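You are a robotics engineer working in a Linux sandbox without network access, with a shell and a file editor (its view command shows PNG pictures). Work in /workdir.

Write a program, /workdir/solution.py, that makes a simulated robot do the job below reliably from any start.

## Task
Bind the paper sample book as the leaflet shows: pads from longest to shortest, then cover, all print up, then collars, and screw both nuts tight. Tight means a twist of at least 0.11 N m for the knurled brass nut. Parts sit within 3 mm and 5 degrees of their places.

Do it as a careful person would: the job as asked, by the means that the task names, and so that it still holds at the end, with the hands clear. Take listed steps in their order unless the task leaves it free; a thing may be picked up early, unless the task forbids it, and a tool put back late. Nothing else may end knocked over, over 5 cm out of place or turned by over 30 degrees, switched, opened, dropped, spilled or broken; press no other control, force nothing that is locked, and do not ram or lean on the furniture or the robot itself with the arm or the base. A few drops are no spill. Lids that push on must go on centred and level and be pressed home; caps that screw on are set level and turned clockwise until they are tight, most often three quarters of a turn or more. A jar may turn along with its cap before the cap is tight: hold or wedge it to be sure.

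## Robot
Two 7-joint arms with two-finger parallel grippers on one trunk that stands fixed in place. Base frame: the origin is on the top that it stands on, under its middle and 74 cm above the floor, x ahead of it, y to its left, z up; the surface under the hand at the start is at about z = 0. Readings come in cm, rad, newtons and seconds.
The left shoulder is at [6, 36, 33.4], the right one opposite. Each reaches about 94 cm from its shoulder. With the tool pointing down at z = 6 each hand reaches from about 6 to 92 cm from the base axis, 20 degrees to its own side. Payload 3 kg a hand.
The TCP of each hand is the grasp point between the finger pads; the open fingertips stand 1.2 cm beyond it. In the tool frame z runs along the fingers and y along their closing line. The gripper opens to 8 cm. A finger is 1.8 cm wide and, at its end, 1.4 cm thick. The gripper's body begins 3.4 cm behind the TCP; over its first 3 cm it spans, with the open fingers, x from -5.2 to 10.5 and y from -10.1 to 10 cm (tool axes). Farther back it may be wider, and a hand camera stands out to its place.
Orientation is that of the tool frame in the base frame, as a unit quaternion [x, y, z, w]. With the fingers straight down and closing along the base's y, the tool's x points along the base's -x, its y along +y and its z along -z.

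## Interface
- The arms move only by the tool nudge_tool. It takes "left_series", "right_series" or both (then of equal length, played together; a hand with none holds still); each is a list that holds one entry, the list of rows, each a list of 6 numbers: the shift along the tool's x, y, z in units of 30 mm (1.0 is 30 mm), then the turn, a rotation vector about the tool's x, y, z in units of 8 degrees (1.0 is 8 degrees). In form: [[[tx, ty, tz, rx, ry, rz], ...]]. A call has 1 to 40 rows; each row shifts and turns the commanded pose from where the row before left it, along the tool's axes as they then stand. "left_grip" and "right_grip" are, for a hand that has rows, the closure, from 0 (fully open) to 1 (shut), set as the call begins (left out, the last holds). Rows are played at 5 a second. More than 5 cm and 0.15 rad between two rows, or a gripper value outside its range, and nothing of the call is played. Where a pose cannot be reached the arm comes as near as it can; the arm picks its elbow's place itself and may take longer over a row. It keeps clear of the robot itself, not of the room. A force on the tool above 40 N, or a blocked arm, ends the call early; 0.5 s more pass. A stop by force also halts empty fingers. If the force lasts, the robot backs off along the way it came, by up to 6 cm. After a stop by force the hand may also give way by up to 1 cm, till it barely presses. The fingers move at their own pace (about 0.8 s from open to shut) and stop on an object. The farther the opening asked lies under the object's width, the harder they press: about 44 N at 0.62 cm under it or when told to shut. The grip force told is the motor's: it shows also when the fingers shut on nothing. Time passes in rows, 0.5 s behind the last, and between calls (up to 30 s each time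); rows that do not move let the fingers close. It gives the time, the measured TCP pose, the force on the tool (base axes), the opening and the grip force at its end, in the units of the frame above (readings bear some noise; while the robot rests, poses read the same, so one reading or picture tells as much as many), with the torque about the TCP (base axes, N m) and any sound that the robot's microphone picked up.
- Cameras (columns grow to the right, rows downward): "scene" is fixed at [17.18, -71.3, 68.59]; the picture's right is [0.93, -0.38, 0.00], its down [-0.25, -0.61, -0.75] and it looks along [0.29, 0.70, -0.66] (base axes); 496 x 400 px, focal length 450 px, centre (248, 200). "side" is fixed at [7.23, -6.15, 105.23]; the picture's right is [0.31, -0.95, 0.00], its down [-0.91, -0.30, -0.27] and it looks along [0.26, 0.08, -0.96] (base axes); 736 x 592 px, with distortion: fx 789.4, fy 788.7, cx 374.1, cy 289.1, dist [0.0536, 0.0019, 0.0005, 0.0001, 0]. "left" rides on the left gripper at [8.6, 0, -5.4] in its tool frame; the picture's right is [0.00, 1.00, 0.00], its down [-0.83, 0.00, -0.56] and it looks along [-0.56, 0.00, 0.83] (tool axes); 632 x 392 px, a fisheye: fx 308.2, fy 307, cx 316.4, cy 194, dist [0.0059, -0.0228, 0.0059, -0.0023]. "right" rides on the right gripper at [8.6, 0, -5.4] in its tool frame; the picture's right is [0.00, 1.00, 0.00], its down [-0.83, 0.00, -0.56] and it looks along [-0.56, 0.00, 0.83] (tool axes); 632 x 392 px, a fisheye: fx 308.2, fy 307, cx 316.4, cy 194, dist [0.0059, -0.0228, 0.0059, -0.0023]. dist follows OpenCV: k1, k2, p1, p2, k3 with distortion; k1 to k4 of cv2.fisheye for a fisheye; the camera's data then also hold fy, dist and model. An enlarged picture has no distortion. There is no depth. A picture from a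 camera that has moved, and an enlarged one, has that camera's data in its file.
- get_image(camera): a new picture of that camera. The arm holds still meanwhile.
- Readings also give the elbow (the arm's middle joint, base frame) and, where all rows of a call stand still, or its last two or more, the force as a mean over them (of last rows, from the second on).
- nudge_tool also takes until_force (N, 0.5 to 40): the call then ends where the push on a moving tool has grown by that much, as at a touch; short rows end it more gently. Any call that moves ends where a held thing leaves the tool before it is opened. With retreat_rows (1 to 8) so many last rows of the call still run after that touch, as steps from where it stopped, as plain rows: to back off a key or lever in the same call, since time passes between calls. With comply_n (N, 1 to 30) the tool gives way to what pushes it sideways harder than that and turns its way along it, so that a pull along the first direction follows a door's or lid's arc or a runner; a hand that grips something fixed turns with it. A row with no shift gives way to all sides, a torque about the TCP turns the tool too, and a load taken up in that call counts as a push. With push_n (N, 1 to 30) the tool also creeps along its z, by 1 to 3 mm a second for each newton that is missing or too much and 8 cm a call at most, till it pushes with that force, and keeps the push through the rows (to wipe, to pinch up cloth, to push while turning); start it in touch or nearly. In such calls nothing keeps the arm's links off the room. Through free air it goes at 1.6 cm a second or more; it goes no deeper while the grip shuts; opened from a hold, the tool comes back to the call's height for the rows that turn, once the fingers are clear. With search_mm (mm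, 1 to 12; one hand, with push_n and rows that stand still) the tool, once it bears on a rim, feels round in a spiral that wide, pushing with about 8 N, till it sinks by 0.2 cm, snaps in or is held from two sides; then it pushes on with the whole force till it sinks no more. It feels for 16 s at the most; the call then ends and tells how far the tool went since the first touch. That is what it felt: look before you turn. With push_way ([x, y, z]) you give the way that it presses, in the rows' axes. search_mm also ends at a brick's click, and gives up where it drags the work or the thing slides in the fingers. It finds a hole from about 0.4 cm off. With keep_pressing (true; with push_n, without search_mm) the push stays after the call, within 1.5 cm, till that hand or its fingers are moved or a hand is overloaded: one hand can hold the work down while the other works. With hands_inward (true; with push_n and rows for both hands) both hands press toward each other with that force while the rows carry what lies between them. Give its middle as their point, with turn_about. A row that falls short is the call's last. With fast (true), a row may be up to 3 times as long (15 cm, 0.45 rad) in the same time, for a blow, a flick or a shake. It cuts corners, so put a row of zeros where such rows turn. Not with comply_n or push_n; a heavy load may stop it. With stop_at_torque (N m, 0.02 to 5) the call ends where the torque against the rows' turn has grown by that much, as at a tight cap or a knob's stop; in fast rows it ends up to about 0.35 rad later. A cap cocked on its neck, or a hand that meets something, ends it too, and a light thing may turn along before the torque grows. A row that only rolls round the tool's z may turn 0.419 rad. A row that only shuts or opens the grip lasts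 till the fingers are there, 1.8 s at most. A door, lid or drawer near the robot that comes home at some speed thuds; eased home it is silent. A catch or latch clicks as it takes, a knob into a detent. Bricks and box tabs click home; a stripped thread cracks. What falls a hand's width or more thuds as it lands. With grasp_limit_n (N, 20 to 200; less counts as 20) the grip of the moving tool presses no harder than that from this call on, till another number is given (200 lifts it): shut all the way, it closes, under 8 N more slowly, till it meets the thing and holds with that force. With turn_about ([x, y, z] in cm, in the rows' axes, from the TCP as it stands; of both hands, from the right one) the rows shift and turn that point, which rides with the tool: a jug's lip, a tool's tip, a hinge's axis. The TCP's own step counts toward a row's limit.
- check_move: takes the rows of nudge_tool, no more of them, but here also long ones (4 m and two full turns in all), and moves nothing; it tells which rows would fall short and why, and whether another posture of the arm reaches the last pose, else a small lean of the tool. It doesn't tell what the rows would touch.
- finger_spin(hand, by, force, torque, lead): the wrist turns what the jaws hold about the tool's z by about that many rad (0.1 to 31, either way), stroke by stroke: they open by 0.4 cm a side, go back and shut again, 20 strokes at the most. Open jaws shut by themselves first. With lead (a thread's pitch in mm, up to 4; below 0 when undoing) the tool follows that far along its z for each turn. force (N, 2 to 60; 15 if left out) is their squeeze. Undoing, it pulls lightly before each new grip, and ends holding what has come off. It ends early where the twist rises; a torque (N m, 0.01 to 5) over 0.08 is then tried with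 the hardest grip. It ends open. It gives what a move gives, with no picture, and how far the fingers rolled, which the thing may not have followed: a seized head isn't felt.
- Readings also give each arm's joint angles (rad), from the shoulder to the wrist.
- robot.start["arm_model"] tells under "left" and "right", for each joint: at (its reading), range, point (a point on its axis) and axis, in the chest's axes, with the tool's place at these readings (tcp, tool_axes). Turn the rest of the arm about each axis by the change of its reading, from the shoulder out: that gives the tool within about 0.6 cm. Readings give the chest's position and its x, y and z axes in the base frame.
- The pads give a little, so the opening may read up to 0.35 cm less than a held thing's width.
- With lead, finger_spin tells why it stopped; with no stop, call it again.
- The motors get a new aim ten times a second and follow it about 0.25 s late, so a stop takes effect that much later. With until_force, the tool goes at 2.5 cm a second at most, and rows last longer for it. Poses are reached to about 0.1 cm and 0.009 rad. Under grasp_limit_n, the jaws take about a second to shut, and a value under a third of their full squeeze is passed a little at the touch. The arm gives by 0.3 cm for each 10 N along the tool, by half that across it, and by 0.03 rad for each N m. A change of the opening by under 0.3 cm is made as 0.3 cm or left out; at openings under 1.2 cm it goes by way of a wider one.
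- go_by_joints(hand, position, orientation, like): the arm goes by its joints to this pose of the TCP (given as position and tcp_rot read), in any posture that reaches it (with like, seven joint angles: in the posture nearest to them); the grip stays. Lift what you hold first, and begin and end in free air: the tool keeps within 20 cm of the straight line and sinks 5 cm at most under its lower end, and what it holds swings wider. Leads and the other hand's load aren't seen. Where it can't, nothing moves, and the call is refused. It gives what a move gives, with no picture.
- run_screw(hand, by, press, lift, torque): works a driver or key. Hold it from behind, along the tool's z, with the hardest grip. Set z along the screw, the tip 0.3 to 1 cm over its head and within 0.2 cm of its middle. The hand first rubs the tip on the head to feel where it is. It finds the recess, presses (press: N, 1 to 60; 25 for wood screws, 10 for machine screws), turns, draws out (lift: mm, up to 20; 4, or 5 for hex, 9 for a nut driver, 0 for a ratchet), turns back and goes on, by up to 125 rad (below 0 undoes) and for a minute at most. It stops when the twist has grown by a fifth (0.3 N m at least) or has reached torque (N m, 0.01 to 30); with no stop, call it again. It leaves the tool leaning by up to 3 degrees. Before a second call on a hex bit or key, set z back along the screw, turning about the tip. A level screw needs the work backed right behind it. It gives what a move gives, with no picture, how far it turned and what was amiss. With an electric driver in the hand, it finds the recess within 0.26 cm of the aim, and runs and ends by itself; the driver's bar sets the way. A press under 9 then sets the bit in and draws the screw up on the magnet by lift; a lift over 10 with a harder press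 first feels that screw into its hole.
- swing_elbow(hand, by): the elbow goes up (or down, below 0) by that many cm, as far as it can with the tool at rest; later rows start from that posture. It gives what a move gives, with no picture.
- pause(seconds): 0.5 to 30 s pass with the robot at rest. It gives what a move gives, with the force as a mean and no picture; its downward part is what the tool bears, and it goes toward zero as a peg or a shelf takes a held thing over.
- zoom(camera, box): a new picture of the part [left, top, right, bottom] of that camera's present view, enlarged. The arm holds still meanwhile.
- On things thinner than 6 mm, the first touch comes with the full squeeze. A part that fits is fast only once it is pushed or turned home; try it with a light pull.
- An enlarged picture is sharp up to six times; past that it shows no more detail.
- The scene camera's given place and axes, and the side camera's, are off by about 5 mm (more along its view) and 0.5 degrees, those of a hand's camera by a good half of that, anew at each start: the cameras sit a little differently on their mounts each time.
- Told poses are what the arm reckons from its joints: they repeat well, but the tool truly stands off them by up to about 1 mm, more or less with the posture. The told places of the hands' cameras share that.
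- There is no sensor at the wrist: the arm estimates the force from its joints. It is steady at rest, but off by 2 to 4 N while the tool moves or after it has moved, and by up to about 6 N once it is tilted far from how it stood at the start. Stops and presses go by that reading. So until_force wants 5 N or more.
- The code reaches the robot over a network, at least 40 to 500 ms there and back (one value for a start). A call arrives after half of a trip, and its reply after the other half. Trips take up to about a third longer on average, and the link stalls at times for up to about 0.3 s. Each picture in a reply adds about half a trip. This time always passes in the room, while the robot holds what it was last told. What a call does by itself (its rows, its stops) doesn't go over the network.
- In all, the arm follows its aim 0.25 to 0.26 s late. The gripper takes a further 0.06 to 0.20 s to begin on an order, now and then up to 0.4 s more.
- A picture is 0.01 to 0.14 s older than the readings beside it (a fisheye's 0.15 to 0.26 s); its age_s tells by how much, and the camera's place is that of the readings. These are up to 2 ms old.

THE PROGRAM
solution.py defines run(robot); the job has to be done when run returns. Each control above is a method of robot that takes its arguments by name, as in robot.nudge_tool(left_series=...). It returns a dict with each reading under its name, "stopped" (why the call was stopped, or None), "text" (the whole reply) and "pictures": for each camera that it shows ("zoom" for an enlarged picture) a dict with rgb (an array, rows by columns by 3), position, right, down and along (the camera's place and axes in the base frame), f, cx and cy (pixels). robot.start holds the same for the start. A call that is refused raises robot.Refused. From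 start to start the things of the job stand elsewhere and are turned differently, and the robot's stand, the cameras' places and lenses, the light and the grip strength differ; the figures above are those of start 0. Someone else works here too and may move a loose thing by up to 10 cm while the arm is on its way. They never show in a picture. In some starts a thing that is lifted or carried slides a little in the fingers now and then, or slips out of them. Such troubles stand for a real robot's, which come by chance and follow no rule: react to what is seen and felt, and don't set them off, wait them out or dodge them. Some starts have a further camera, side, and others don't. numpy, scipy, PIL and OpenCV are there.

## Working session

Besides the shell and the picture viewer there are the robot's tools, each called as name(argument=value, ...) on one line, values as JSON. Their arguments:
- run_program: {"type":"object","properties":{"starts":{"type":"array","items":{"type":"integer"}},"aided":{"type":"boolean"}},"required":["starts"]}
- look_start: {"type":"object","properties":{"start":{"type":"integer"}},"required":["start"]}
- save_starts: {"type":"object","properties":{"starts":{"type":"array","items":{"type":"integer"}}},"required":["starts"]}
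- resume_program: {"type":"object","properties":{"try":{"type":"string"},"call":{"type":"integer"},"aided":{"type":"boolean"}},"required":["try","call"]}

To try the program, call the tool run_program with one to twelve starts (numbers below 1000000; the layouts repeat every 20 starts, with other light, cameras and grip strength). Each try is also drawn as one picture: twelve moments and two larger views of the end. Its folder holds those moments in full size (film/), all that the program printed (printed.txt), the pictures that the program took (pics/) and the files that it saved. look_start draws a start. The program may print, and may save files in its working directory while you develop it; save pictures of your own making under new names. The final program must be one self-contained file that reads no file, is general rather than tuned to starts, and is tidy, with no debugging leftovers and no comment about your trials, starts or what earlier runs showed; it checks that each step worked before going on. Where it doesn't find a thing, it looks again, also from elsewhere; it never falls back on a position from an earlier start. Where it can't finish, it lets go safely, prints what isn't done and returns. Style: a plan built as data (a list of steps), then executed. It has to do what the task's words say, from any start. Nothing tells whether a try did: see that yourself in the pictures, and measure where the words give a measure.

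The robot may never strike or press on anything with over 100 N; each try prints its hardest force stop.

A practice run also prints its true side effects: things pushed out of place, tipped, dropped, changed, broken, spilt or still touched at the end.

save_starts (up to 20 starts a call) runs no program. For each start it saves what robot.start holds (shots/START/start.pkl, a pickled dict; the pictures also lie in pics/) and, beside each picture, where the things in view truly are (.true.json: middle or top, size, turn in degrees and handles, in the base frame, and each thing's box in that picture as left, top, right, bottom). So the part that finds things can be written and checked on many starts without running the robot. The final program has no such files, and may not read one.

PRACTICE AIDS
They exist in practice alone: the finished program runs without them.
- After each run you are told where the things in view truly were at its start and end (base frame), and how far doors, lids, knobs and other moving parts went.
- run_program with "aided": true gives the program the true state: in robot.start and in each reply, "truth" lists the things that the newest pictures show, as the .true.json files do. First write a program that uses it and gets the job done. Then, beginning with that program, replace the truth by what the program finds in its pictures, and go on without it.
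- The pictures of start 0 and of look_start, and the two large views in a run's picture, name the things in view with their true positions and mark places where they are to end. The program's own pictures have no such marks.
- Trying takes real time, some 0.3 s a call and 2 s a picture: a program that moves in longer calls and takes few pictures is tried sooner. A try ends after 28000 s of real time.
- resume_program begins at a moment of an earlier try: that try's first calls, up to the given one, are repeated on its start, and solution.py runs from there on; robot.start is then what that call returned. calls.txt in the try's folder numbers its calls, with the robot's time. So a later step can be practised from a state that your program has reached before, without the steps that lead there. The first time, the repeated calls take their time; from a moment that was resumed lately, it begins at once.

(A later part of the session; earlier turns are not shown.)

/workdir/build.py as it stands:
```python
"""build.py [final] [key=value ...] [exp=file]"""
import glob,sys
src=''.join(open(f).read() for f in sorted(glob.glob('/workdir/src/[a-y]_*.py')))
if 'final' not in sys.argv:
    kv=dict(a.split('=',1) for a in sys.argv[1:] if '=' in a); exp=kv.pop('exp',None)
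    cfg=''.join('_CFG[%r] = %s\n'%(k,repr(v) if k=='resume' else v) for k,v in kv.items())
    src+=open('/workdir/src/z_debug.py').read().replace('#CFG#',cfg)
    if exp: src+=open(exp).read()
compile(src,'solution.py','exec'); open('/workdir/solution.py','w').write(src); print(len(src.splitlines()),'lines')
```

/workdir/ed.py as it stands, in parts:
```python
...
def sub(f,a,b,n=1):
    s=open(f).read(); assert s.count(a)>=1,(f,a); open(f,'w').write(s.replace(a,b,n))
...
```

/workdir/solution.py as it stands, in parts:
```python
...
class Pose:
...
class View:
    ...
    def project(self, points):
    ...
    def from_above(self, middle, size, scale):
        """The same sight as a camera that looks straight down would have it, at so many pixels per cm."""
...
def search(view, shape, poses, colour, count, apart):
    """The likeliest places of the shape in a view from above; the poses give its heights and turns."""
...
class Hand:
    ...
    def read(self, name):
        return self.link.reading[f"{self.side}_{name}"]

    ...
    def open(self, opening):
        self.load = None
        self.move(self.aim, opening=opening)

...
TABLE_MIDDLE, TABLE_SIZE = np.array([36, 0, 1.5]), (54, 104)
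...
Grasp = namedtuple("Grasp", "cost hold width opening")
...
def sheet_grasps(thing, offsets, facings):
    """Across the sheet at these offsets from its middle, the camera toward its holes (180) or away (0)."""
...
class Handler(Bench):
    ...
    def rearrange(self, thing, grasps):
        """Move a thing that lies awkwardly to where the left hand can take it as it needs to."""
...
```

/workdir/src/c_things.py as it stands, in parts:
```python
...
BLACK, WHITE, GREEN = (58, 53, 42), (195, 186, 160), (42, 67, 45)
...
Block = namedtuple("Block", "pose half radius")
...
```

```bash
cd /workdir; sed -n 331,640p src/g_job.py
```

```text
                hand.move(hand.aim.at_height(33))
        self.survey()
        self.calibrate(self.left)
        self.survey()
        self.sweep_for(self.collars + self.nuts, self.cover_board.pose.p, stretches=3)

    def over_seat(self, thing, hold, height):
        """The tool pose that holds the thing level over its seat, with its mouth at this height over the tips."""
        target = self.book @ thing.seat.at_height(height + thing.half[2])
        if not thing.is_round:
            return target @ hold.inverse
        R = pointing_down(self.book.yaw - 90 + (STROKE if thing.shape is NUT else -STROKE) * 0.8)
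        R = aligning(R @ hold.R[:, 2], Z) @ R
        return Pose(target.p - R @ hold.p, R)

    def release_pose(self, thing, hold):
        """As low over the seat as the fingers can go."""
        tool = self.over_seat(thing, hold, (thing.seat @ thing.mouth)[2])
        overhang = (self.book @ thing.seat @ thing.mouth)[2] - (tool @ finger_parts(0)[0])[:, 2].min()
        return tool.shifted(max(overhang + 0.2, 0) * Z)

    def sighting_poses(self, thing, hold):
        """Tool poses that hold the thing beside the posts, so that the camera sees them past it."""
        above = self.over_seat(thing, hold, 0.9 + 0.9 * self.nuts[0].bound)
        ahead = unit(above.R[:, 0] * (1, 1, 0))
        tips = self.book @ box_corners((0.4, 2.2, 0.45)) - 0.45 * Z
        for back, aside in SIGHTING_OFFSETS:
            tool = above.shifted(aside * above.R[:, 1] - back * ahead)
            view = self.left.lens_at(tool, 2 * thing.half[1])
            view.cover(tool @ hold @ thing.corners)
            if view.sees(tips).all():
                yield tool

    def seat_places(self, thing, hold):
        """The release pose, if the thing can be threaded when it is held like this."""
        tool = self.release_pose(thing, hold)
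        room = thing.is_round or self.has_room(tool, 7.2, thing)
        return [tool] if room and any(self.sighting_poses(thing, hold)) else []

    def load_height(self):
        """How far the mouth of the left hand's load is over the tips."""
        return (self.book.inverse @ self.left.pose @ self.left.hold @ self.left.load.mouth)[2]

    def sight_posts(self):
        """Hold the load beside the posts and measure both."""
        hand, thing = self.left, self.left.load
        poses = self.sighting_poses(thing, hand.hold)
        tool = next((tool for tool in poses if hand.reaches(self.in_aisle(tool, tool.p[2]), tool)), None)
        if tool is None:
            raise Setback(f"the {thing.name} hides the posts")
        self.travel(hand, tool)
        view = self.check_load(hand)
        if not thing.is_round and holes_shown(view, thing, hand.pose @ hand.hold) < 0.45:
            raise Setback(f"the holes of the {thing.name} are not at this end")
        self.locate_posts(hand)

    def enter(self, depth):
        """Bring the load down over the posts' tips by this much."""
        hand, thing = self.left, self.left.load
        for miss in ((0, 0), (0, 0), (0.12, 0), (-0.12, 0), (0, 0.12), (0, -0.12)):
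            self.sight_posts()
            above = self.over_seat(thing, hand.hold, 0.4).shifted(self.book.R[:, :2] @ miss)
            hand.move(above.at_height(hand.aim.p[2]), step=1.5)
            hand.settle(above, hand.hold @ thing.mouth)
            hand.feel(hand.aim.shifted(-(0.4 + depth) * Z), step=0.08)
            self.check_load(hand)
            if self.load_height() < -0.6 * depth:
                return
            hand.move(hand.aim.shifted((1 + depth) * Z), step=0.4)
        raise Setback(f"the {thing.name} will not go onto the posts")

    def pass_shoulder(self):
        """A hole's rim catches where the thread meets the shank, so ease the load past it with a slight sway."""
        hand, thing = self.left, self.left.load
        for _ in range(4):
            drop = self.load_height() + THREAD_LENGTH + 0.3
            rows = np.arange(1, 33)
            hand.play([hand.aim.shifted(0.13 * np.sin(row * np.pi / 4) * self.book.R[:, 0] - drop * row / 32 * Z)
                       for row in rows])
            self.check_load(hand)
            if self.load_height() < -THREAD_LENGTH - 0.15:
                return
            hand.settle(self.over_seat(thing, hand.hold, -ENTRY_DEPTH), hand.hold @ thing.mouth)
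        raise Setback(f"the {thing.name} sticks on the posts")

    def slide_on(self):
        """Thread the sheet or collar that the left hand holds, let go of it at its seat and see that it lies there."""
        hand, thing = self.left, self.left.load
        self.enter(ENTRY_DEPTH)
        self.pass_shoulder()
        release = hand.aim.at_height(self.release_pose(thing, hand.hold).p[2])
        if hand.feel(release, step=0.25, force=8) > 0.6:
            raise Setback(f"the {thing.name} does not slide down the posts")
        self.let_go_and_check()

    def let_go_and_check(self):
        hand, thing = self.left, self.left.load
        hand.open(2 * thing.half[1] + (0.8 if thing.is_round else 1.6))
        thing.pose = self.book @ thing.seat
        raised = hand.aim.shifted(APPROACH * Z)
        hand.move(raised, raised, step=0.8)
        if thing.is_round:
            view = hand.look(thing.pose.p + box_corners((1.5, 1.5, 1)))
            match = identify([view], thing.shape, [thing.pose], (0.1, 0.1, 0.5, 1, 1, FIXED), play=0.8, good=0.6)
        else:
            match = self.refine(thing, [hand.look()], [thing.pose], play=0.8)
        thing.pose = match.pose
        if match.score < 0.4 or not self.confirm_seated(thing):
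            raise Setback(f"the {thing.name} did not settle in its place")

    def confirm_seated(self, thing):
        off = self.book.inverse @ thing.pose @ thing.mouth - thing.seat @ thing.mouth
        level_enough = (thing.lean(thing.pose.R) < 12 if thing.is_round else
                        thing.pose.tilt < 4.5 and abs(wrap(thing.pose.yaw - self.book.yaw)) < 5)
        thing.bound = bool(np.hypot(*off[:2]) < 0.5 and abs(off[2]) < 0.25 and level_enough)
        self.set_book(self.book)
        return thing.bound

    def add_sheet(self, index):
        thing = self.sheets[index]
        reach = thing.half[0] - 1
        for _ in range(6):
            self.survey()
            self.find_sheet(thing)
            if not thing.face_down and self.confirm_seated(thing):
                return
            grasps = list(sheet_grasps(thing, (0, 0.7, -0.7, 1.4, -1.4), [180]))
            if not self.pick_up(self.left, thing, grasps, self.seat_places):
                self.rearrange(thing, list(sheet_grasps(thing, np.linspace(-reach, reach, int(reach) * 2 + 1), [180, 0])))
            elif thing.face_down:
                self.turn_over()
            else:
                self.slide_on()
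                return
        raise Setback(f"the {thing.name} cannot be taken the right way round")

    def fetch(self, part):
        """Get a collar or nut upright into the left hand. False if it turns out to be in its place already."""
        for _ in range(4):
            self.survey()
            self.find_small_part(part)
            if self.confirm_seated(part):
                return False
            if part.lean(part.pose.R) < 8:
                part.pose = Pose(part.pose.p)
                if self.pick_up(self.left, part, list(upright_grasps(part)), self.seat_places):
                    return True
            self.rearrange(part, list(shifting_grasps(part)))
        raise Setback(f"the {part.name} cannot be stood upright")

    def add_collar(self, index):
        if self.fetch(self.collars[index]):
            self.slide_on()

    def add_nut(self, index):
        if self.fetch(self.nuts[index]):
            self.enter(NUT_SLIP_ON + 0.05)
            self.let_go_and_check()

    def astride_book(self):
        """The right hand's pose with a finger on either side of the book's far end, well away from the nuts."""
        height = self.book.p[2] - TIP_HEIGHT + MAT_TOP + 0.25 + finger_drop(-25)
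        return Pose(self.book @ (-17.6 * X), pointing_down(self.book.yaw, -25)).at_height(height)

    def steady_book(self):
        """Set the right hand astride the book, so that it cannot turn along with a nut."""
        hand = self.right
        if np.linalg.norm(hand.aim.p - self.astride_book().p) < 1.5:
            return
        self.survey()
        self.stand_over(self.left, self.book.p, (2, 0, 4), self.book.yaw - 90)
        self.travel(hand, self.astride_book().shifted(5 * Z), opening=FULL_OPENING)
        self.locate_posts(self.left)
        hand.settle(self.astride_book().shifted(2.5 * Z), tolerance=0.15)
        if hand.feel(hand.aim.shifted(-2.5 * Z)) > 0.3:
            raise Setback("the right hand landed on the book")

    def around_nut(self, index, yaw):
        """The left hand's pose for turning a nut; within the stroke its fingers miss the other one."""
        middle = self.book @ self.collars[index].seat.p + (COLLAR.half[2] + NUT.half[2]) * Z
        return Pose(middle + 0.85 * Z, pointing_down(self.book.yaw - 90 + yaw))

    def hover_over_nut(self, index, yaw):
        self.travel(self.left, self.around_nut(index, yaw).shifted(APPROACH * Z), opening=NUT_CLEAR)

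    def gap_under_nut(self, index):
        """Look at a nut from two sides; gives how far it is off its collar, below 0 once it squeezes the pads."""
        hand, nut, views = self.left, self.nuts[index], []
        for yaw in (-STROKE, STROKE):
            self.hover_over_nut(index, yaw)
            self.locate_posts(hand)
            views.append(hand.look(nut.pose.p + box_corners((1.5, 1.5, 1))))
        match = identify(views, NUT, [nut.pose], (0.3, 0.3, 0.4, 2, 2, FIXED), play=0.8, good=0.7)
        if match.score < 0.5:
            raise Setback("the nut is not to be seen on its post")
        nut.seat = nut.seat.at_height(match.pose.p[2] - self.book.p[2])
        return (nut.seat @ nut.mouth - self.collars[index].seat.p)[2] - COLLAR.half[2]

    def reach_for_nut(self, index):
        hand = self.left
        self.hover_over_nut(index, STROKE)
        self.locate_posts(hand)
        tool = self.around_nut(index, STROKE)
        hand.settle(tool.shifted(2.2 * Z))
        if hand.feel(hand.aim.shifted(-2.2 * Z), step=0.25) > 0.3:
            raise Setback("the fingers landed on a nut")

    def leave_nut(self):
        self.left.move(self.left.aim.shifted(APPROACH * Z), step=1.2)

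    def run_nut_down(self, index):
        """Spin a nut down onto its collar, with a grip so light that it slips once the nut is snug."""
        hand, nut = self.left, self.nuts[index]
        advance = THREAD_PITCH * 2 * STROKE / 360
        self.steady_book()
        for _ in range(4):
            gap = self.gap_under_nut(index)
            if gap < 0.06:
                return
            self.reach_for_nut(index)
            for _ in range(round((gap + STACK_GIVE) / advance)):
                hand.roll(2 * STROKE, NUT_LIGHT_GRIP)
                hand.roll(-2 * STROKE, NUT_CLEAR)
                nut.seat = nut.seat.shifted(-advance * Z)
            self.leave_nut()
        raise Setback("the nut does not go down")

    def try_twist(self):
        """Give the nut a short, hard twist. The torque that goes as the fingers open is what it stood."""
        hand = self.left
        hand.roll(TRIAL_TURN, NUT_HARD_GRIP)
        twisting = hand.read("moment")[2]
        hand.open(NUT_CLEAR)
        return twisting - hand.read("moment")[2]

    def tighten_nut(self, index):
        """Turn the nut with the hardest grip until it has stood the twist asked for again and again.

        On the knurl the fingers bite and slip by turns, so each stroke ends in a series of short trial twists.
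        """
        hand, twists = self.left, []
        self.steady_book()
        self.hover_over_nut(index, STROKE)
        self.right.close(20)
        if abs(self.right.opening - SHEET_WIDTH) > 0.4:
            raise Setback("the right hand has no hold of the book")
        self.reach_for_nut(index)
        for _ in range(10):
            hand.roll(2 * STROKE - TRIALS * TRIAL_TURN, NUT_HARD_GRIP)
            hand.open(NUT_CLEAR)
            if sum(twist >= TIGHT + TWIST_MARGIN for twist in twists) >= TWISTS_TO_STAND:
                self.right.open(FULL_OPENING)
                self.leave_nut()
                print(f"The {POST_NAMES[index]} nut stood a twist of {max(twists):.2f} N m.")
                self.nuts[index].seat = self.nuts[index].seat.shifted(-STACK_GIVE * Z)
                return
            twists += [self.try_twist() for _ in range(TRIALS)]
            hand.roll(-2 * STROKE, NUT_CLEAR)
        raise Setback("the nut does not come tight")

    def withdraw(self):
        self.clear_hands()
        self.park(self.right)
        self.park(self.left)

    def carry_out(self, step):
        for attempt in range(ATTEMPTS):
            try:
                if attempt:
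                    self.clear_hands()
                step.action(self, *step.arguments)
                return True
            except (Setback, ValueError, cv2.error) as setback:
                print(f"{step.title}: {setback}")
        return False


# -------------------------------------------------------------------------------------- plan

Step = namedtuple("Step", "title action arguments")

ATTEMPTS = 8
SHEET_NAMES = [name for name, _, _ in PADS] + ["cover"]
POST_NAMES = ["first", "second"]
PLAN = [
    Step("find the parts", Binder.get_bearings, ()),
    *[Step(f"put on the {name}", Binder.add_sheet, (i,)) for i, name in enumerate(SHEET_NAMES)],
    *[Step(f"put on the {name} collar", Binder.add_collar, (i,)) for i, name in enumerate(POST_NAMES)],
    *[Step(f"put on the {name} nut", Binder.add_nut, (i,)) for i, name in enumerate(POST_NAMES)],
    *[Step(f"run the {name} nut down", Binder.run_nut_down, (i,)) for i, name in enumerate(POST_NAMES)],
    *[Step(f"tighten the {name} nut", Binder.tighten_nut, (i,)) for i, name in enumerate(POST_NAMES)],
    Step("take the hands away", Binder.withdraw, ()),
]


def run(robot):
    binder = Binder(robot)
    for index, step in enumerate(PLAN):
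        if not binder.carry_out(step):
            undone = PLAN[index:-1] if binder.carry_out(PLAN[-1]) else PLAN[index:]
            print("Not done:", "; ".join(step.title for step in undone))
            return
    print("The book is bound and both nuts are tight.")
```

```bash
cd /workdir; cat ls.sh lg.sh; cat src/z_debug.py | head -160
```

```text
#!/bin/bash
# compact log view: ls.sh run [pattern]
grep -E "${2:-STEP|SETBACK|REFUSED|STOP|END|Trace|Error}" /workdir/runs/$1*/log.txt -h | sed 's/ *$//' | cut -c1-${3:-170}
#!/bin/bash
# lg.sh run "from regex" nth lines [width]
f=$(ls -d /workdir/runs/$1*)/log.txt; n=$(grep -nE "$2" $f | sed -n "${3:-1}p" | cut -d: -f1)
tail -n +$n $f | grep -vE "boards|keep_posture|settle<|survey[0-9]|open<survey|<return_to" | head -${4:-20} | sed -E 's/ M\[[^]]*\]//; s/ +\[(-?[0-9.]+ ){6}-?[0-9.]+\]$//; s/ r[0-9]+ \[/ [/; s/ +$//; s/ [0-9.]+s vs / vs /; s/paper *//; s/^ +//' | cut -c1-${5:-170}


# ======================= development appendix =======================
import os, pickle, sys, time, traceback
_CFG = dict(probe=False, resume=None, stop=None, pics=True, skip=(), limit=7200)
#CFG#
_LOG = open('log.txt', 'w'); _T0 = time.time(); _S = dict(calls=0, pic=0, binder=None)
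os.makedirs('dbg', exist_ok=True)
def _f(v, n=2): return '[' + ' '.join(('%.*f' % (n, x)) for x in np.ravel(v)) + ']'
def _log(*a): print(*a, file=_LOG, flush=True)
def _who(skip=2):
    f = sys._getframe(skip); names = []
    while f and len(names) < 3:
        n = f.f_code.co_name
        if not n.startswith(('_', '<')) and n not in ('call', 'drive', 'play', 'move', 'best_of', 'carry_out', 'run'): names.append(n)
        f = f.f_back
    return '<'.join(names)
_call0 = Link.call
def _call(self, control, **a):
    if time.time() - _S.get('t1', time.time()) > _CFG['limit']: raise _Stop
    try: r = _call0(self, control, **a)
    except Setback as e:
        _log('  REFUSED', control, str(e)[:300]); raise
    _S['calls'] += 1
    if control == 'check_move':
        if 'fall short' in r['text']: _log('  chk-no', _who(), r['text'][22:110].replace('\n', ' '))
    elif control in ('zoom', 'get_image'):
        if 'truth' in r: _S['truth'] = r['truth']
    else:
        h = a.get('hand') or ('left' if 'left_series' in a else 'right')
        R = Rotation.from_quat(r[h + '_tcp_rot']).as_matrix()
        _log('  #%d %s %s t%.1f r%.0f %s y%.0f p%.0f o%.2f/%.0f F%s M%s' % (_S['calls'], h[0], _who(), r['clock'], time.time() - _S.setdefault('t1', time.time()), _f(r[h + '_position']), wrap(heading(R[:, 1]) - 90), np.degrees(np.arcsin(np.clip(R[2, 0], -1, 1))),
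             r[h + '_opening'], r[h + '_gripper_force'], _f(r[h + '_force'], 0), _f(r[h + '_moment'])), ('STOP ' + r['stopped'][:90]) if r['stopped'] else '', r.get('sound') or '',
             ' | '.join(l for l in r['text'].splitlines() if not l.startswith(('left_', 'right_', 'chest', 'clock')))[:500] if control == 'finger_spin' or 'stop_at_torque' in a else '', _f(r[h + '_joint angles']) if 'travel' in _who() or control == 'go_by_joints' else '')
    return r
Link.call = _call
def _draw(view, shape, pose, text):
    im = view.rgb[..., ::-1].copy()
    for u in view.drawn(shape, pose)[1]: cv2.circle(im, (int(u[0] * 16), int(u[1] * 16)), 14, (255, 0, 255), -1, cv2.LINE_AA, 4)
    im = cv2.resize(im, (round(im.shape[1] * 392 / im.shape[0]), 392), interpolation=cv2.INTER_AREA)
    cv2.putText(im, text, (3, 16), 0, 0.55, (0, 0, 0), 4); cv2.putText(im, text, (3, 16), 0, 0.55, (255, 255, 255), 1)
    return im
def _near(pose):
    T = [t for t in _S.get('truth') or [] if 'leaflet' not in t['name']]
    if not T: return ''
    t = min(T, key=lambda t: np.linalg.norm(pose.p - t['centre']))
    return 'vs %s %s y%.0f T%s' % (t['name'][:12], _f(pose.p - t['centre']), t['yaw'], t['tilt'])
def _report(tag, views, shape, m, dt, extra=None):
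    _S['pic'] += 1
    _log('  fit%03d %s s%.2f %s y%.1f T%.1f %.1fs' % (_S['pic'], tag, m.score, _f(m.pose.p), m.pose.yaw, m.pose.tilt, dt), _near(m.pose) if not isinstance(shape, Group) else '')
    if _CFG['pics']:
        cv2.imwrite('dbg/%03d_%s.jpg' % (_S['pic'], tag.split('<')[0]), np.hstack([_draw(v, shape, m.pose, '%d %s %.2f' % (_S['pic'], tag[:30], m.score)) for v in views]))
        vs = [dict(rgb=cv2.imencode('.jpg', v.rgb, [1, 96])[1], free=cv2.imencode('.png', v.free)[1], p=v.camera.p, R=v.camera.R, focal=v.focal, centre=v.centre, dist=v.dist) for v in views]
        sd = ('slab', shape.half, shape.holes) if isinstance(shape, Slab) else ('nut' if shape is NUT else 'collar',) if isinstance(shape, Turned) else ('group', [(s.z, s.r, s is NUT, o) for s, o in shape.members])
        pickle.dump(dict(views=vs, shape=sd, pose=(m.pose.p, m.pose.R), score=m.score, extra=extra, truth=_S.get('truth')), open('dbg/%03d.pkl' % _S['pic'], 'wb'))
_identify0 = identify
def identify(views, shape, poses, freedom, play, good, axes=np.eye(3), colour=None):
    t = time.time(); m = _identify0(views, shape, poses, freedom, play, good, axes, colour)
    _report(_who(), views, shape, m, time.time() - t, dict(poses=[(p.p, p.R) for p in poses], freedom=freedom, play=play, good=good, axes=axes)); return m
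_match0 = match_sheet
def match_sheet(views, thing, guess, eye):
    t = time.time(); m = _match0(views, thing, guess, eye)
    _report('sheet<' + _who(), views, thing.shape, m, time.time() - t, dict(poses=[(guess.p, guess.R)]))
    _log('    holes %.2f print %s alone %.2f' % (holes_shown(views[0], thing, m.pose), shows_print(views[0], thing, m.pose), fit(views[:1], thing.shape, m.pose, LOOSE, 0.25).score)); return m
def _wrap(cls, name, after):
    f0 = getattr(cls, name)
    def _w(self, *a, **k):
        t = time.time(); r = f0(self, *a, **k); after(self, a, r, time.time() - t); return r
    setattr(cls, name, _w)
def _after_survey(b, a, r, dt):
    _S['pic'] += 1; im = b.overview.rgb[..., ::-1].copy(); im = cv2.resize(im, None, fx=2, fy=2)
    for t in b.things:
        if t.pose:
            for u in b.overview.drawn(t.shape, t.pose)[1] * 2 + 0.5: cv2.circle(im, (int(u[0] * 16), int(u[1] * 16)), 12, (255, 0, 255), -1, cv2.LINE_AA, 4)
    cv2.imwrite('dbg/%03d_survey.jpg' % _S['pic'], im)
    _log('  survey%03d %.1fs' % (_S['pic'], dt), ' '.join('%s%s%.0f' % (t.name[0], _f(t.pose.p[:2], 1), t.pose.yaw) for t in b.supports + [b.leaflet]), 'book', _f(b.book.p), '%.1f' % b.book.yaw)
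_wrap(Bench, 'survey', _after_survey)
_wrap(Bench, 'refit_boards', lambda b, a, r, dt: _log('  boards', [(_f(t.pose.p[:2]), round(t.pose.yaw, 1)) for t in (*b.pad_boards, b.cover_board)]))
_wrap(Bench, 'calibrate', lambda b, a, r, dt: _log('  calibrated', a[0].side, _f(a[0].mount.p), _f(b.book.p)))
_wrap(Bench, 'refine', lambda b, a, r, dt: _log('  refined', a[0].name, '%.2f' % r.score, _f(r.pose.p), 'y%.1f T%.1f' % (r.pose.yaw, r.pose.tilt)))
_wrap(Bench, 'sweep_for', lambda b, a, r, dt: _log('  swept %.0fs' % dt, [(p.name, _f(p.pose.p), round(p.pose.tilt)) if p.pose else None for p in a[0]]))
_share0 = share_out
def share_out(parts, sightings, taken):
    r = _share0(parts, sightings, taken); _log('  share', [(p.name, round(m.score, 2), _f(m.pose.p, 1)) for p, m in r.items()]); return r
_wrap(Handler, 'choose_grasp', lambda b, a, r, dt: _log('  grasp %.1fs' % dt, a[0].side, a[1].name, r and ('cost %.2f' % r.cost, _f(r.hold.inverse.p), 'pitch %.0f' % np.degrees(np.arcsin((a[1].pose @ r.hold.inverse).R[2, 0])), _f(r.hold.R[:, 2]), round(r.opening, 2))))
_wrap(Handler, 'ways_out', lambda b, a, r, dt: _log('  ways_out %.1fs' % dt, [_f(s[:2], 1) for s in r[:5]]))
_wrap(Handler, 'check_load', lambda b, a, r, dt: _log('  hold', _f(a[0].hold.p), 'mouth', _f(b.book.inverse @ a[0].pose @ a[0].hold @ a[0].load.mouth)))
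_wrap(Binder, 'try_twist', lambda b, a, r, dt: _log('  TWIST %.2f' % r))
_wrap(Binder, 'gap_under_nut', lambda b, a, r, dt: _log('  GAP', a[0], '%.2f' % r, [(_f(t['centre']), t['yaw']) for t in _S.get('truth') or [] if 'nut' in t['name'] or 'back' in t['name']]))
def _nut_truth(b, tag):
    b.left.look(b.book @ box_corners((1.5, 3, 1)))
    _log('  NUTS', tag, [(_f(t['centre'][::2], 1), t['yaw']) for t in _S.get('truth') or [] if 'nut' in t['name'] or 'back' in t['name']])
_roll0 = Hand.roll
def _roll(self, degrees, opening):
    _roll0(self, degrees, opening)
    if _CFG['probe'] and degrees < 0 and sys._getframe(1).f_code.co_name == 'tighten_nut': _nut_truth(_S['binder'], 'stroke')
Hand.roll = _roll
_wrap(Binder, 'reach_for_nut', lambda b, a, r, dt: _CFG['probe'] and _nut_truth(b, 'reach'))
def _probe(b):
    for i in (0, 1):
        b.hover_over_nut(i, STROKE); b.right.close(20); b.reach_for_nut(i)
        _log('  PROBE', i)
        for k in range(14): b.try_twist()
        _nut_truth(b, 'after14'); b.left.roll(-14 * TRIAL_TURN, NUT_CLEAR)
        for k in range(2):
            b.left.roll(2 * STROKE, NUT_HARD_GRIP); b.left.roll(-2 * STROKE, NUT_CLEAR); _nut_truth(b, 'extra')
        b.right.open(FULL_OPENING); b.leave_nut()
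def _plain(o):
    if isinstance(o, Pose): return ('P', o.p, o.R)
    return o
def _unplain(o): return Pose(o[1], o[2]) if isinstance(o, tuple) and o and isinstance(o[0], str) and o[0] == 'P' else o
def _save(b, i):
    st = dict(index=i, calls=_S['calls'], book=_plain(b.book), things=[(_plain(t.pose), _plain(t.seat), t.bound) for t in b.things],
              hands=[{k: _plain(getattr(h, k)) for k in ('aim', 'lens', 'mount', 'calibrated', 'posture')} for h in (b.left, b.right)])
    pickle.dump(st, open('state%02d.pkl' % i, 'wb'))
_carry0 = Binder.carry_out
class _Stop(Exception): pass
def _carry(self, step):
    i = PLAN.index(step); _S['binder'] = self
    if _S.get('state'):
        st = _S['state']
        if i < st['index']: return True
        _S['state'] = None; _S['calls'] = st['calls']; self.book = _unplain(st['book'])
        for t, (p, s, bd) in zip(self.things, st['things']): t.pose, t.seat, t.bound = _unplain(p), _unplain(s), bd
        for h, d in zip((self.left, self.right), st['hands']):
            for k, v in d.items(): setattr(h, k, _unplain(v))
        if '_experiment' in globals(): _experiment(self); raise _Stop
    if i in _CFG['skip']: return True
    if _CFG['stop'] is not None and _CFG['stop'] <= i < 18: return True
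    _save(self, i); _log('== STEP %d %s calls %d clock %.0f real %.0f' % (i, step.title, _S['calls'], self.left.link.reading['clock'], time.time() - _T0))
    if _CFG['probe'] and i == 18 and all(n.bound for n in self.nuts) and not _S.get('probed'):
        _S['probed'] = True
        try: _probe(self)
        except Setback: pass
    def action(b, *a):
        try: step.action(b, *a)
        except (ValueError, cv2.error): _log('!! SETBACK CRASH', traceback.format_exc()); raise
    return _carry0(self, step._replace(action=action))
Binder.carry_out = _carry
_sb0 = Setback.__init__
def _sb(self, *a): _sb0(self, *a); _log('!! SETBACK', *a)
Setback.__init__ = _sb
_run0 = run
def run(robot):
    if _CFG['resume']:
        _S['state'] = pickle.load(open('/workdir/runs/' + _CFG['resume'], 'rb'))
        robot.start['pictures'] = {s: h['lens'] for s, h in zip(('left', 'right'), _S['state']['hands'])}
    try: _run0(robot)
    except _Stop: pass
    except Exception:
        _log(traceback.format_exc()); raise
    import resource; _log('== END real %.0f rss %d MB' % (time.time() - _S.get('t1', _T0), resource.getrusage(0).ru_maxrss / 1024))
```

```bash
cd /workdir; grep -n -i -E "put_down|carry_aside|rearrange|green" runs/047_start131/log.txt | cut -c1-200 | head -40
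```

```text
109:== STEP 3 put on the green pad calls 122 clock 197 real 259
115:  fit032 sheet<find_sheet<add_sheet<action s0.78 [23.47 -31.55 1.82] y89.9 T0.6 0.1s vs green paper  [-0.13 -0.05 -0.08] y-90 T0
117:  fit033 refine<find_sheet<add_sheet s0.78 [23.47 -31.55 1.82] y89.9 T0.6 0.0s vs green paper  [-0.13 -0.05 -0.08] y-90 T0
118:  refined green pad 0.79 [23.47 -31.54 1.90] y89.9 T0.0
142:  grasp 10.6s left green pad None
145:  grasp 0.4s right green pad ('cost 1.15', '[1.75 0.00 0.67]', 'pitch 50', '[0.77 0.00 -0.64]', 7.0)
155:  #175 r travel<pick_up<carry_aside t243.2 r297 [23.51 -29.79 6.10] y90 p50 o7.00/0 F[2 0 -0] M[-0.34 0.55 -0.32]    [1.37 0.14 -0.56 2.95 -0.67 0.87 -0.14]
156:  fit038 refine<last_look<pick_up s0.96 [23.56 -31.49 1.83] y90.1 T0.2 0.0s vs green paper  [-0.04 0.01 -0.07] y-90 T0
157:  refined green pad 0.97 [23.56 -31.50 1.90] y90.1 T0.0
162:  #181 r take<pick_up<carry_aside t251.6 r304 [23.53 -29.81 2.29] y90 p50 o7.00/0 F[2 -0 -0] M[-0.20 0.29 -0.35]    
164:  #183 r lift<pick_up<carry_aside t254.9 r308 [23.51 -29.81 5.77] y90 p50 o5.60/28 F[2 1 -2] M[-0.58 0.46 -0.65]    
165:  fit039 check_load<carry_aside<rearrange s1.00 [23.54 -32.26 5.90] y91.0 T7.9 0.5s vs green paper  [0.04 -0.56 0.00] y-89 T8
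167:  #185 r feel<put_down<carry_aside t262.7 r316 [23.56 -29.74 2.27] y91 p50 o5.60/28 F[0 -1 0] M[-0.13 0.36 0.10] STOP stopped in row 31 (right hand): the force on the tool changed by as much as wa
168:  #186 r feel<put_down<carry_aside t263.9 r318 [23.55 -29.75 2.27] y91 p50 o5.60/28 F[0 -1 0] M[-0.12 0.34 0.10] STOP stopped in row 3 (right hand): the force on the tool changed by as much as was
169:  #187 r open<put_down<carry_aside t265.2 r319 [23.55 -29.74 2.27] y91 p50 o7.00/0 F[0 -1 0] M[-0.09 0.37 0.09]    
170:  #188 r put_down<carry_aside<rearrange t266.9 r320 [23.52 -29.78 5.80] y91 p50 o7.00/0 F[2 -1 -2] M[-0.47 0.36 -0.57]    
177:  fit042 sheet<find_sheet<add_sheet<action s0.84 [23.44 -31.78 1.87] y90.7 T0.7 0.3s vs green paper  [-0.16 0.02 -0.03] y-89 T0
179:  fit043 refine<find_sheet<add_sheet s0.84 [23.44 -31.77 1.88] y90.7 T0.6 0.0s vs green paper  [-0.16 0.03 -0.02] y-89 T0
180:  refined green pad 0.83 [23.45 -31.81 1.90] y90.6 T0.0
204:  grasp 11.0s left green pad None
207:  grasp 0.4s right green pad ('cost 2.56', '[5.98 0.00 0.67]', 'pitch 50', '[0.77 0.00 -0.64]', 7.0)
208:  #227 r travel<pick_up<carry_aside t297.7 r348 [23.36 -25.82 6.10] y91 p50 o7.00/0 F[3 -0 0] M[-0.20 0.48 -0.47]    [0.49 0.18 0.37 2.85 -0.70 1.01 -0.04]
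209:  fit044 refine<last_look<pick_up s0.91 [23.62 -31.77 1.87] y91.1 T0.3 0.0s vs green paper  [0.02 0.03 -0.03] y-89 T0
210:  refined green pad 0.90 [23.62 -31.78 1.90] y91.1 T0.0
214:  #232 r take<pick_up<carry_aside t304.6 r352 [23.50 -25.79 2.59] y91 p50 o7.00/0 F[2 -1 0] M[-0.22 0.38 -0.42]    
216:  #234 r lift<pick_up<carry_aside t307.9 r356 [23.47 -25.80 6.12] y91 p50 o5.54/28 F[2 1 -2] M[-0.33 0.36 -0.41]    
217:  fit045 check_load<carry_aside<rearrange s0.91 [23.56 -31.79 5.40] y91.1 T0.3 0.0s vs green paper  [-0.04 0.01 0.00] y-89 T0
219:  #238 r travel<put_down<carry_aside t310.9 r359 [40.82 -25.48 6.17] y90 p50 o5.54/28 F[-1 -0 0] M[-0.17 0.21 -0.20]    [0.37 0.37 0.20 2.46 -0.89 1.11 -0.26]
220:  #239 r put_down<carry_aside<rearrange t312.2 r361 [40.84 -25.43 3.90] y90 p50 o5.54/28 F[0 1 -0] M[-0.43 0.33 -0.28]    
221:  #240 r feel<put_down<carry_aside t314.9 r363 [40.86 -25.44 2.69] y90 p50 o5.54/28 F[1 -0 -0] M[-0.19 0.38 -0.20]    
222:  #241 r open<put_down<carry_aside t316.0 r364 [40.86 -25.44 2.70] y90 p50 o6.94/0 F[1 -0 0] M[-0.21 0.38 -0.21]    
223:  #242 r put_down<carry_aside<rearrange t317.7 r365 [40.80 -25.48 6.24] y90 p50 o6.94/0 F[1 -1 -2] M[-0.15 0.42 -0.30]    
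229:  fit048 sheet<find_sheet<add_sheet<action s0.90 [40.94 -31.66 1.61] y89.8 T0.3 0.1s vs green paper  [0.04 -0.26 -0.29] y-90 T0
231:  fit049 refine<find_sheet<add_sheet s0.90 [40.94 -31.66 1.61] y89.8 T0.3 0.0s vs green paper  [0.04 -0.26 -0.29] y-90 T0
232:  refined green pad 0.89 [40.85 -31.56 1.90] y90.0 T0.0
233:  grasp 0.5s left green pad ('cost 0.52', '[0.54 0.00 0.58]', 'pitch 10', '[0.17 0.00 -0.98]', 6.3)
235:  fit050 refine<last_look<pick_up s0.89 [40.82 -31.43 1.85] y90.1 T0.8 0.0s vs green paper  [-0.08 -0.03 -0.05] y-90 T0
236:  refined green pad 0.88 [40.83 -31.44 1.90] y90.1 T0.0
245:  fit051 check_load<sight_posts<enter s0.92 [36.45 -1.26 8.64] y90.4 T0.7 0.0s vs green paper  [-0.05 0.04 -0.06] y-89 T0
253:  fit053 check_load<enter<slide_on s0.75 [29.43 -1.33 6.94] y89.9 T0.8 0.0s vs green paper  [-0.07 -0.03 -0.06] y-90 T0
```

```bash
cd /workdir; python3 build.py final; awk 'length>120 {print FILENAME": "FNR": "length}' solution.py; python3 - <<'E'
import ast,re
s=open('/workdir/solution.py').read()
t=ast.parse(s)
names=set()
for n in ast.walk(t):
    if isinstance(n,(ast.FunctionDef,ast.ClassDef)): names.add(n.name)
for n in t.body:
    if isinstance(n,ast.Assign):
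        for x in n.targets:
            for y in ast.walk(x):
                if isinstance(y,ast.Name): names.add(y.id)
    if isinstance(n,(ast.Import,ast.ImportFrom)):
        for a in n.names: names.add(a.asname or a.name)
for n in sorted(names):
    c=len(re.findall(r'\b'+re.escape(n)+r'\b',s))
    if c<2: print('unused',n)
E
python3 -m pyflakes solution.py 2>&1 | head; python3 -m pycodestyle --max-line-length=125 solution.py 2>&1 | head; grep -n "#" solution.py | grep -v -- "-----" 
```

```text
1926 lines
solution.py: 285: 122
solution.py: 300: 122
solution.py: 453: 122
solution.py: 549: 125
solution.py: 1052: 122
solution.py: 1316: 124
solution.py: 1340: 121
solution.py: 1752: 122
unused __matmul__
python3.13: No module named pyflakes
python3.13: No module named pycodestyle
103:# A shape lists, in its own frame, points on the edges that an eye may see, with their directions.
205:# Sheets have x toward their holes and z out of their print; collars and nuts have z up.
206:# The book's frame lies midway between the tips of its posts, with x toward that end.
916:    # Getting about
998:    # Finding the large things
1113:    # Finding the loose parts
1304:FINGER_ROOM = ((0.45, 0.0), (0.2, 0.5), (0.05, 1.5))  # room to spare, and what it adds to a grasp's cost
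```

```bash
cd /workdir; for n in 285 300 453 549 1052 1316 1340 1752; do sed -n "${n}p" solution.py; done; cat ed.py
```

```text
        """Least if a collar or nut with these axes would come to stand when let go, next least if it lies on its side."""
        return [Block(self.pose @ Pose(middle), half, 0.0) for middle, half in [((0, 0, 0), self.half), *self.shape.ribs]]
        merit = np.minimum(stats[:, 4] / scale ** 2, 60) / (36 + np.square((middles - self.project(near)) / scale).sum(1))
    results = [least_squares(misfit, np.r_[guess.p[:2], 3, np.array(angles) / 10], loss="soft_l1", f_scale=0.15, max_nfev=25)
            feet = search(self.overview.from_above(TABLE_MIDDLE, TABLE_SIZE, 4.5), foot, turns, WHITE, count=6, apart=1.5)
        cost = abs(offset - 0.4) / 3 + abs(pitch - best_view) / 40 + shallowness * (1 + abs(pitch) / 80) + (7 - opening) / 2
                yield Grasp(cost + 2 * x ** 2 + 2 * (z - 0.4) ** 2 + (1 - play), Pose((x, 0, z), R), width, width + play)
                self.rearrange(thing, list(sheet_grasps(thing, np.linspace(-reach, reach, int(reach) * 2 + 1), [180, 0])))
d,e,f,g='src/d_vision.py','src/e_hands.py','src/f_bench.py','src/g_job.py'
def sub(f,a,b,n=1):
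    s=open(f).read(); assert s.count(a)>=1,(f,a); open(f,'w').write(s.replace(a,b,n))
def between(f,a,b,new):
    s=open(f).read(); i=s.index(a); j=s.index(b,i); open(f,'w').write(s[:i]+new+s[j:])
```

```bash
cd /workdir; python3 - <<'E'
from ed import *
c='src/c_things.py'
sub(c,'"""Least if a collar or nut with these axes would come to stand when let go, next least if it lies on its side."""','"""Least if a collar or nut with these axes would come to stand when let go, next least if it lies flat."""')
sub(c,'''        return [Block(self.pose @ Pose(middle), half, 0.0) for middle, half in [((0, 0, 0), self.half), *self.shape.ribs]]''',
'''        boxes = [((0, 0, 0), self.half), *self.shape.ribs]
        return [Block(self.pose @ Pose(middle), half, 0.0) for middle, half in boxes]''')
sub(d,'''        merit = np.minimum(stats[:, 4] / scale ** 2, 60) / (36 + np.square((middles - self.project(near)) / scale).sum(1))
''','''        areas, offsets = stats[:, 4] / scale ** 2, (middles - self.project(near)) / scale
        merit = np.minimum(areas, 60) / (36 + np.square(offsets).sum(axis=1))
''')
sub(d,'''    results = [least_squares(misfit, np.r_[guess.p[:2], 3, np.array(angles) / 10], loss="soft_l1", f_scale=0.15, max_nfev=25)
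               for angles in itertools.product(guess.yaw + np.array([0, 60, 120]), (-25, 25), (-30, 30))]
''','''    starts = [np.r_[guess.p[:2], 3, np.array(angles) / 10]
              for angles in itertools.product(guess.yaw + np.array([0, 60, 120]), (-25, 25), (-30, 30))]
    results = [least_squares(misfit, start, loss="soft_l1", f_scale=0.15, max_nfev=25) for start in starts]
''')
sub(f,'''            feet = search(self.overview.from_above(TABLE_MIDDLE, TABLE_SIZE, 4.5), foot, turns, WHITE, count=6, apart=1.5)
''','''            chart = self.overview.from_above(TABLE_MIDDLE, TABLE_SIZE, 4.5)
            feet = search(chart, foot, turns, WHITE, count=6, apart=1.5)
''')
sub(g,'''        cost = abs(offset - 0.4) / 3 + abs(pitch - best_view) / 40 + shallowness * (1 + abs(pitch) / 80) + (7 - opening) / 2
''','''        cost = abs(offset - 0.4) / 3 + abs(pitch - best_view) / 40
        cost += shallowness * (1 + abs(pitch) / 80) + (7 - opening) / 2
''')
sub(g,'''                yield Grasp(cost + 2 * x ** 2 + 2 * (z - 0.4) ** 2 + (1 - play), Pose((x, 0, z), R), width, width + play)
''','''                off_centre = x ** 2 + (z - 0.4) ** 2
                yield Grasp(cost + 2 * off_centre + (1 - play), Pose((x, 0, z), R), width, width + play)
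''')
sub(g,'''                self.rearrange(thing, list(sheet_grasps(thing, np.linspace(-reach, reach, int(reach) * 2 + 1), [180, 0])))
''','''                self.rearrange(thing, list(sheet_grasps(thing, all_along, [180, 0])))
''')
sub(g,'''        reach = thing.half[0] - 1
''','''        all_along = np.linspace(1 - thing.half[0], thing.half[0] - 1, 2 * int(thing.half[0]) - 1)
''')
E
python3 -c "
for h in (9.8,9.1,8.4,7.7,7.0,6.3,5.6,4.9,4.2):
    r=h-1; print(int(r)*2+1, 2*int(h)-1)"
python3 build.py final; awk 'length>120 {print FILENAME": "FNR": "length}' solution.py; cp -r src src_bak048
```

```text
17 17
17 17
15 15
13 13
13 13
11 11
9 9
7 7
7 7
1932 lines
```

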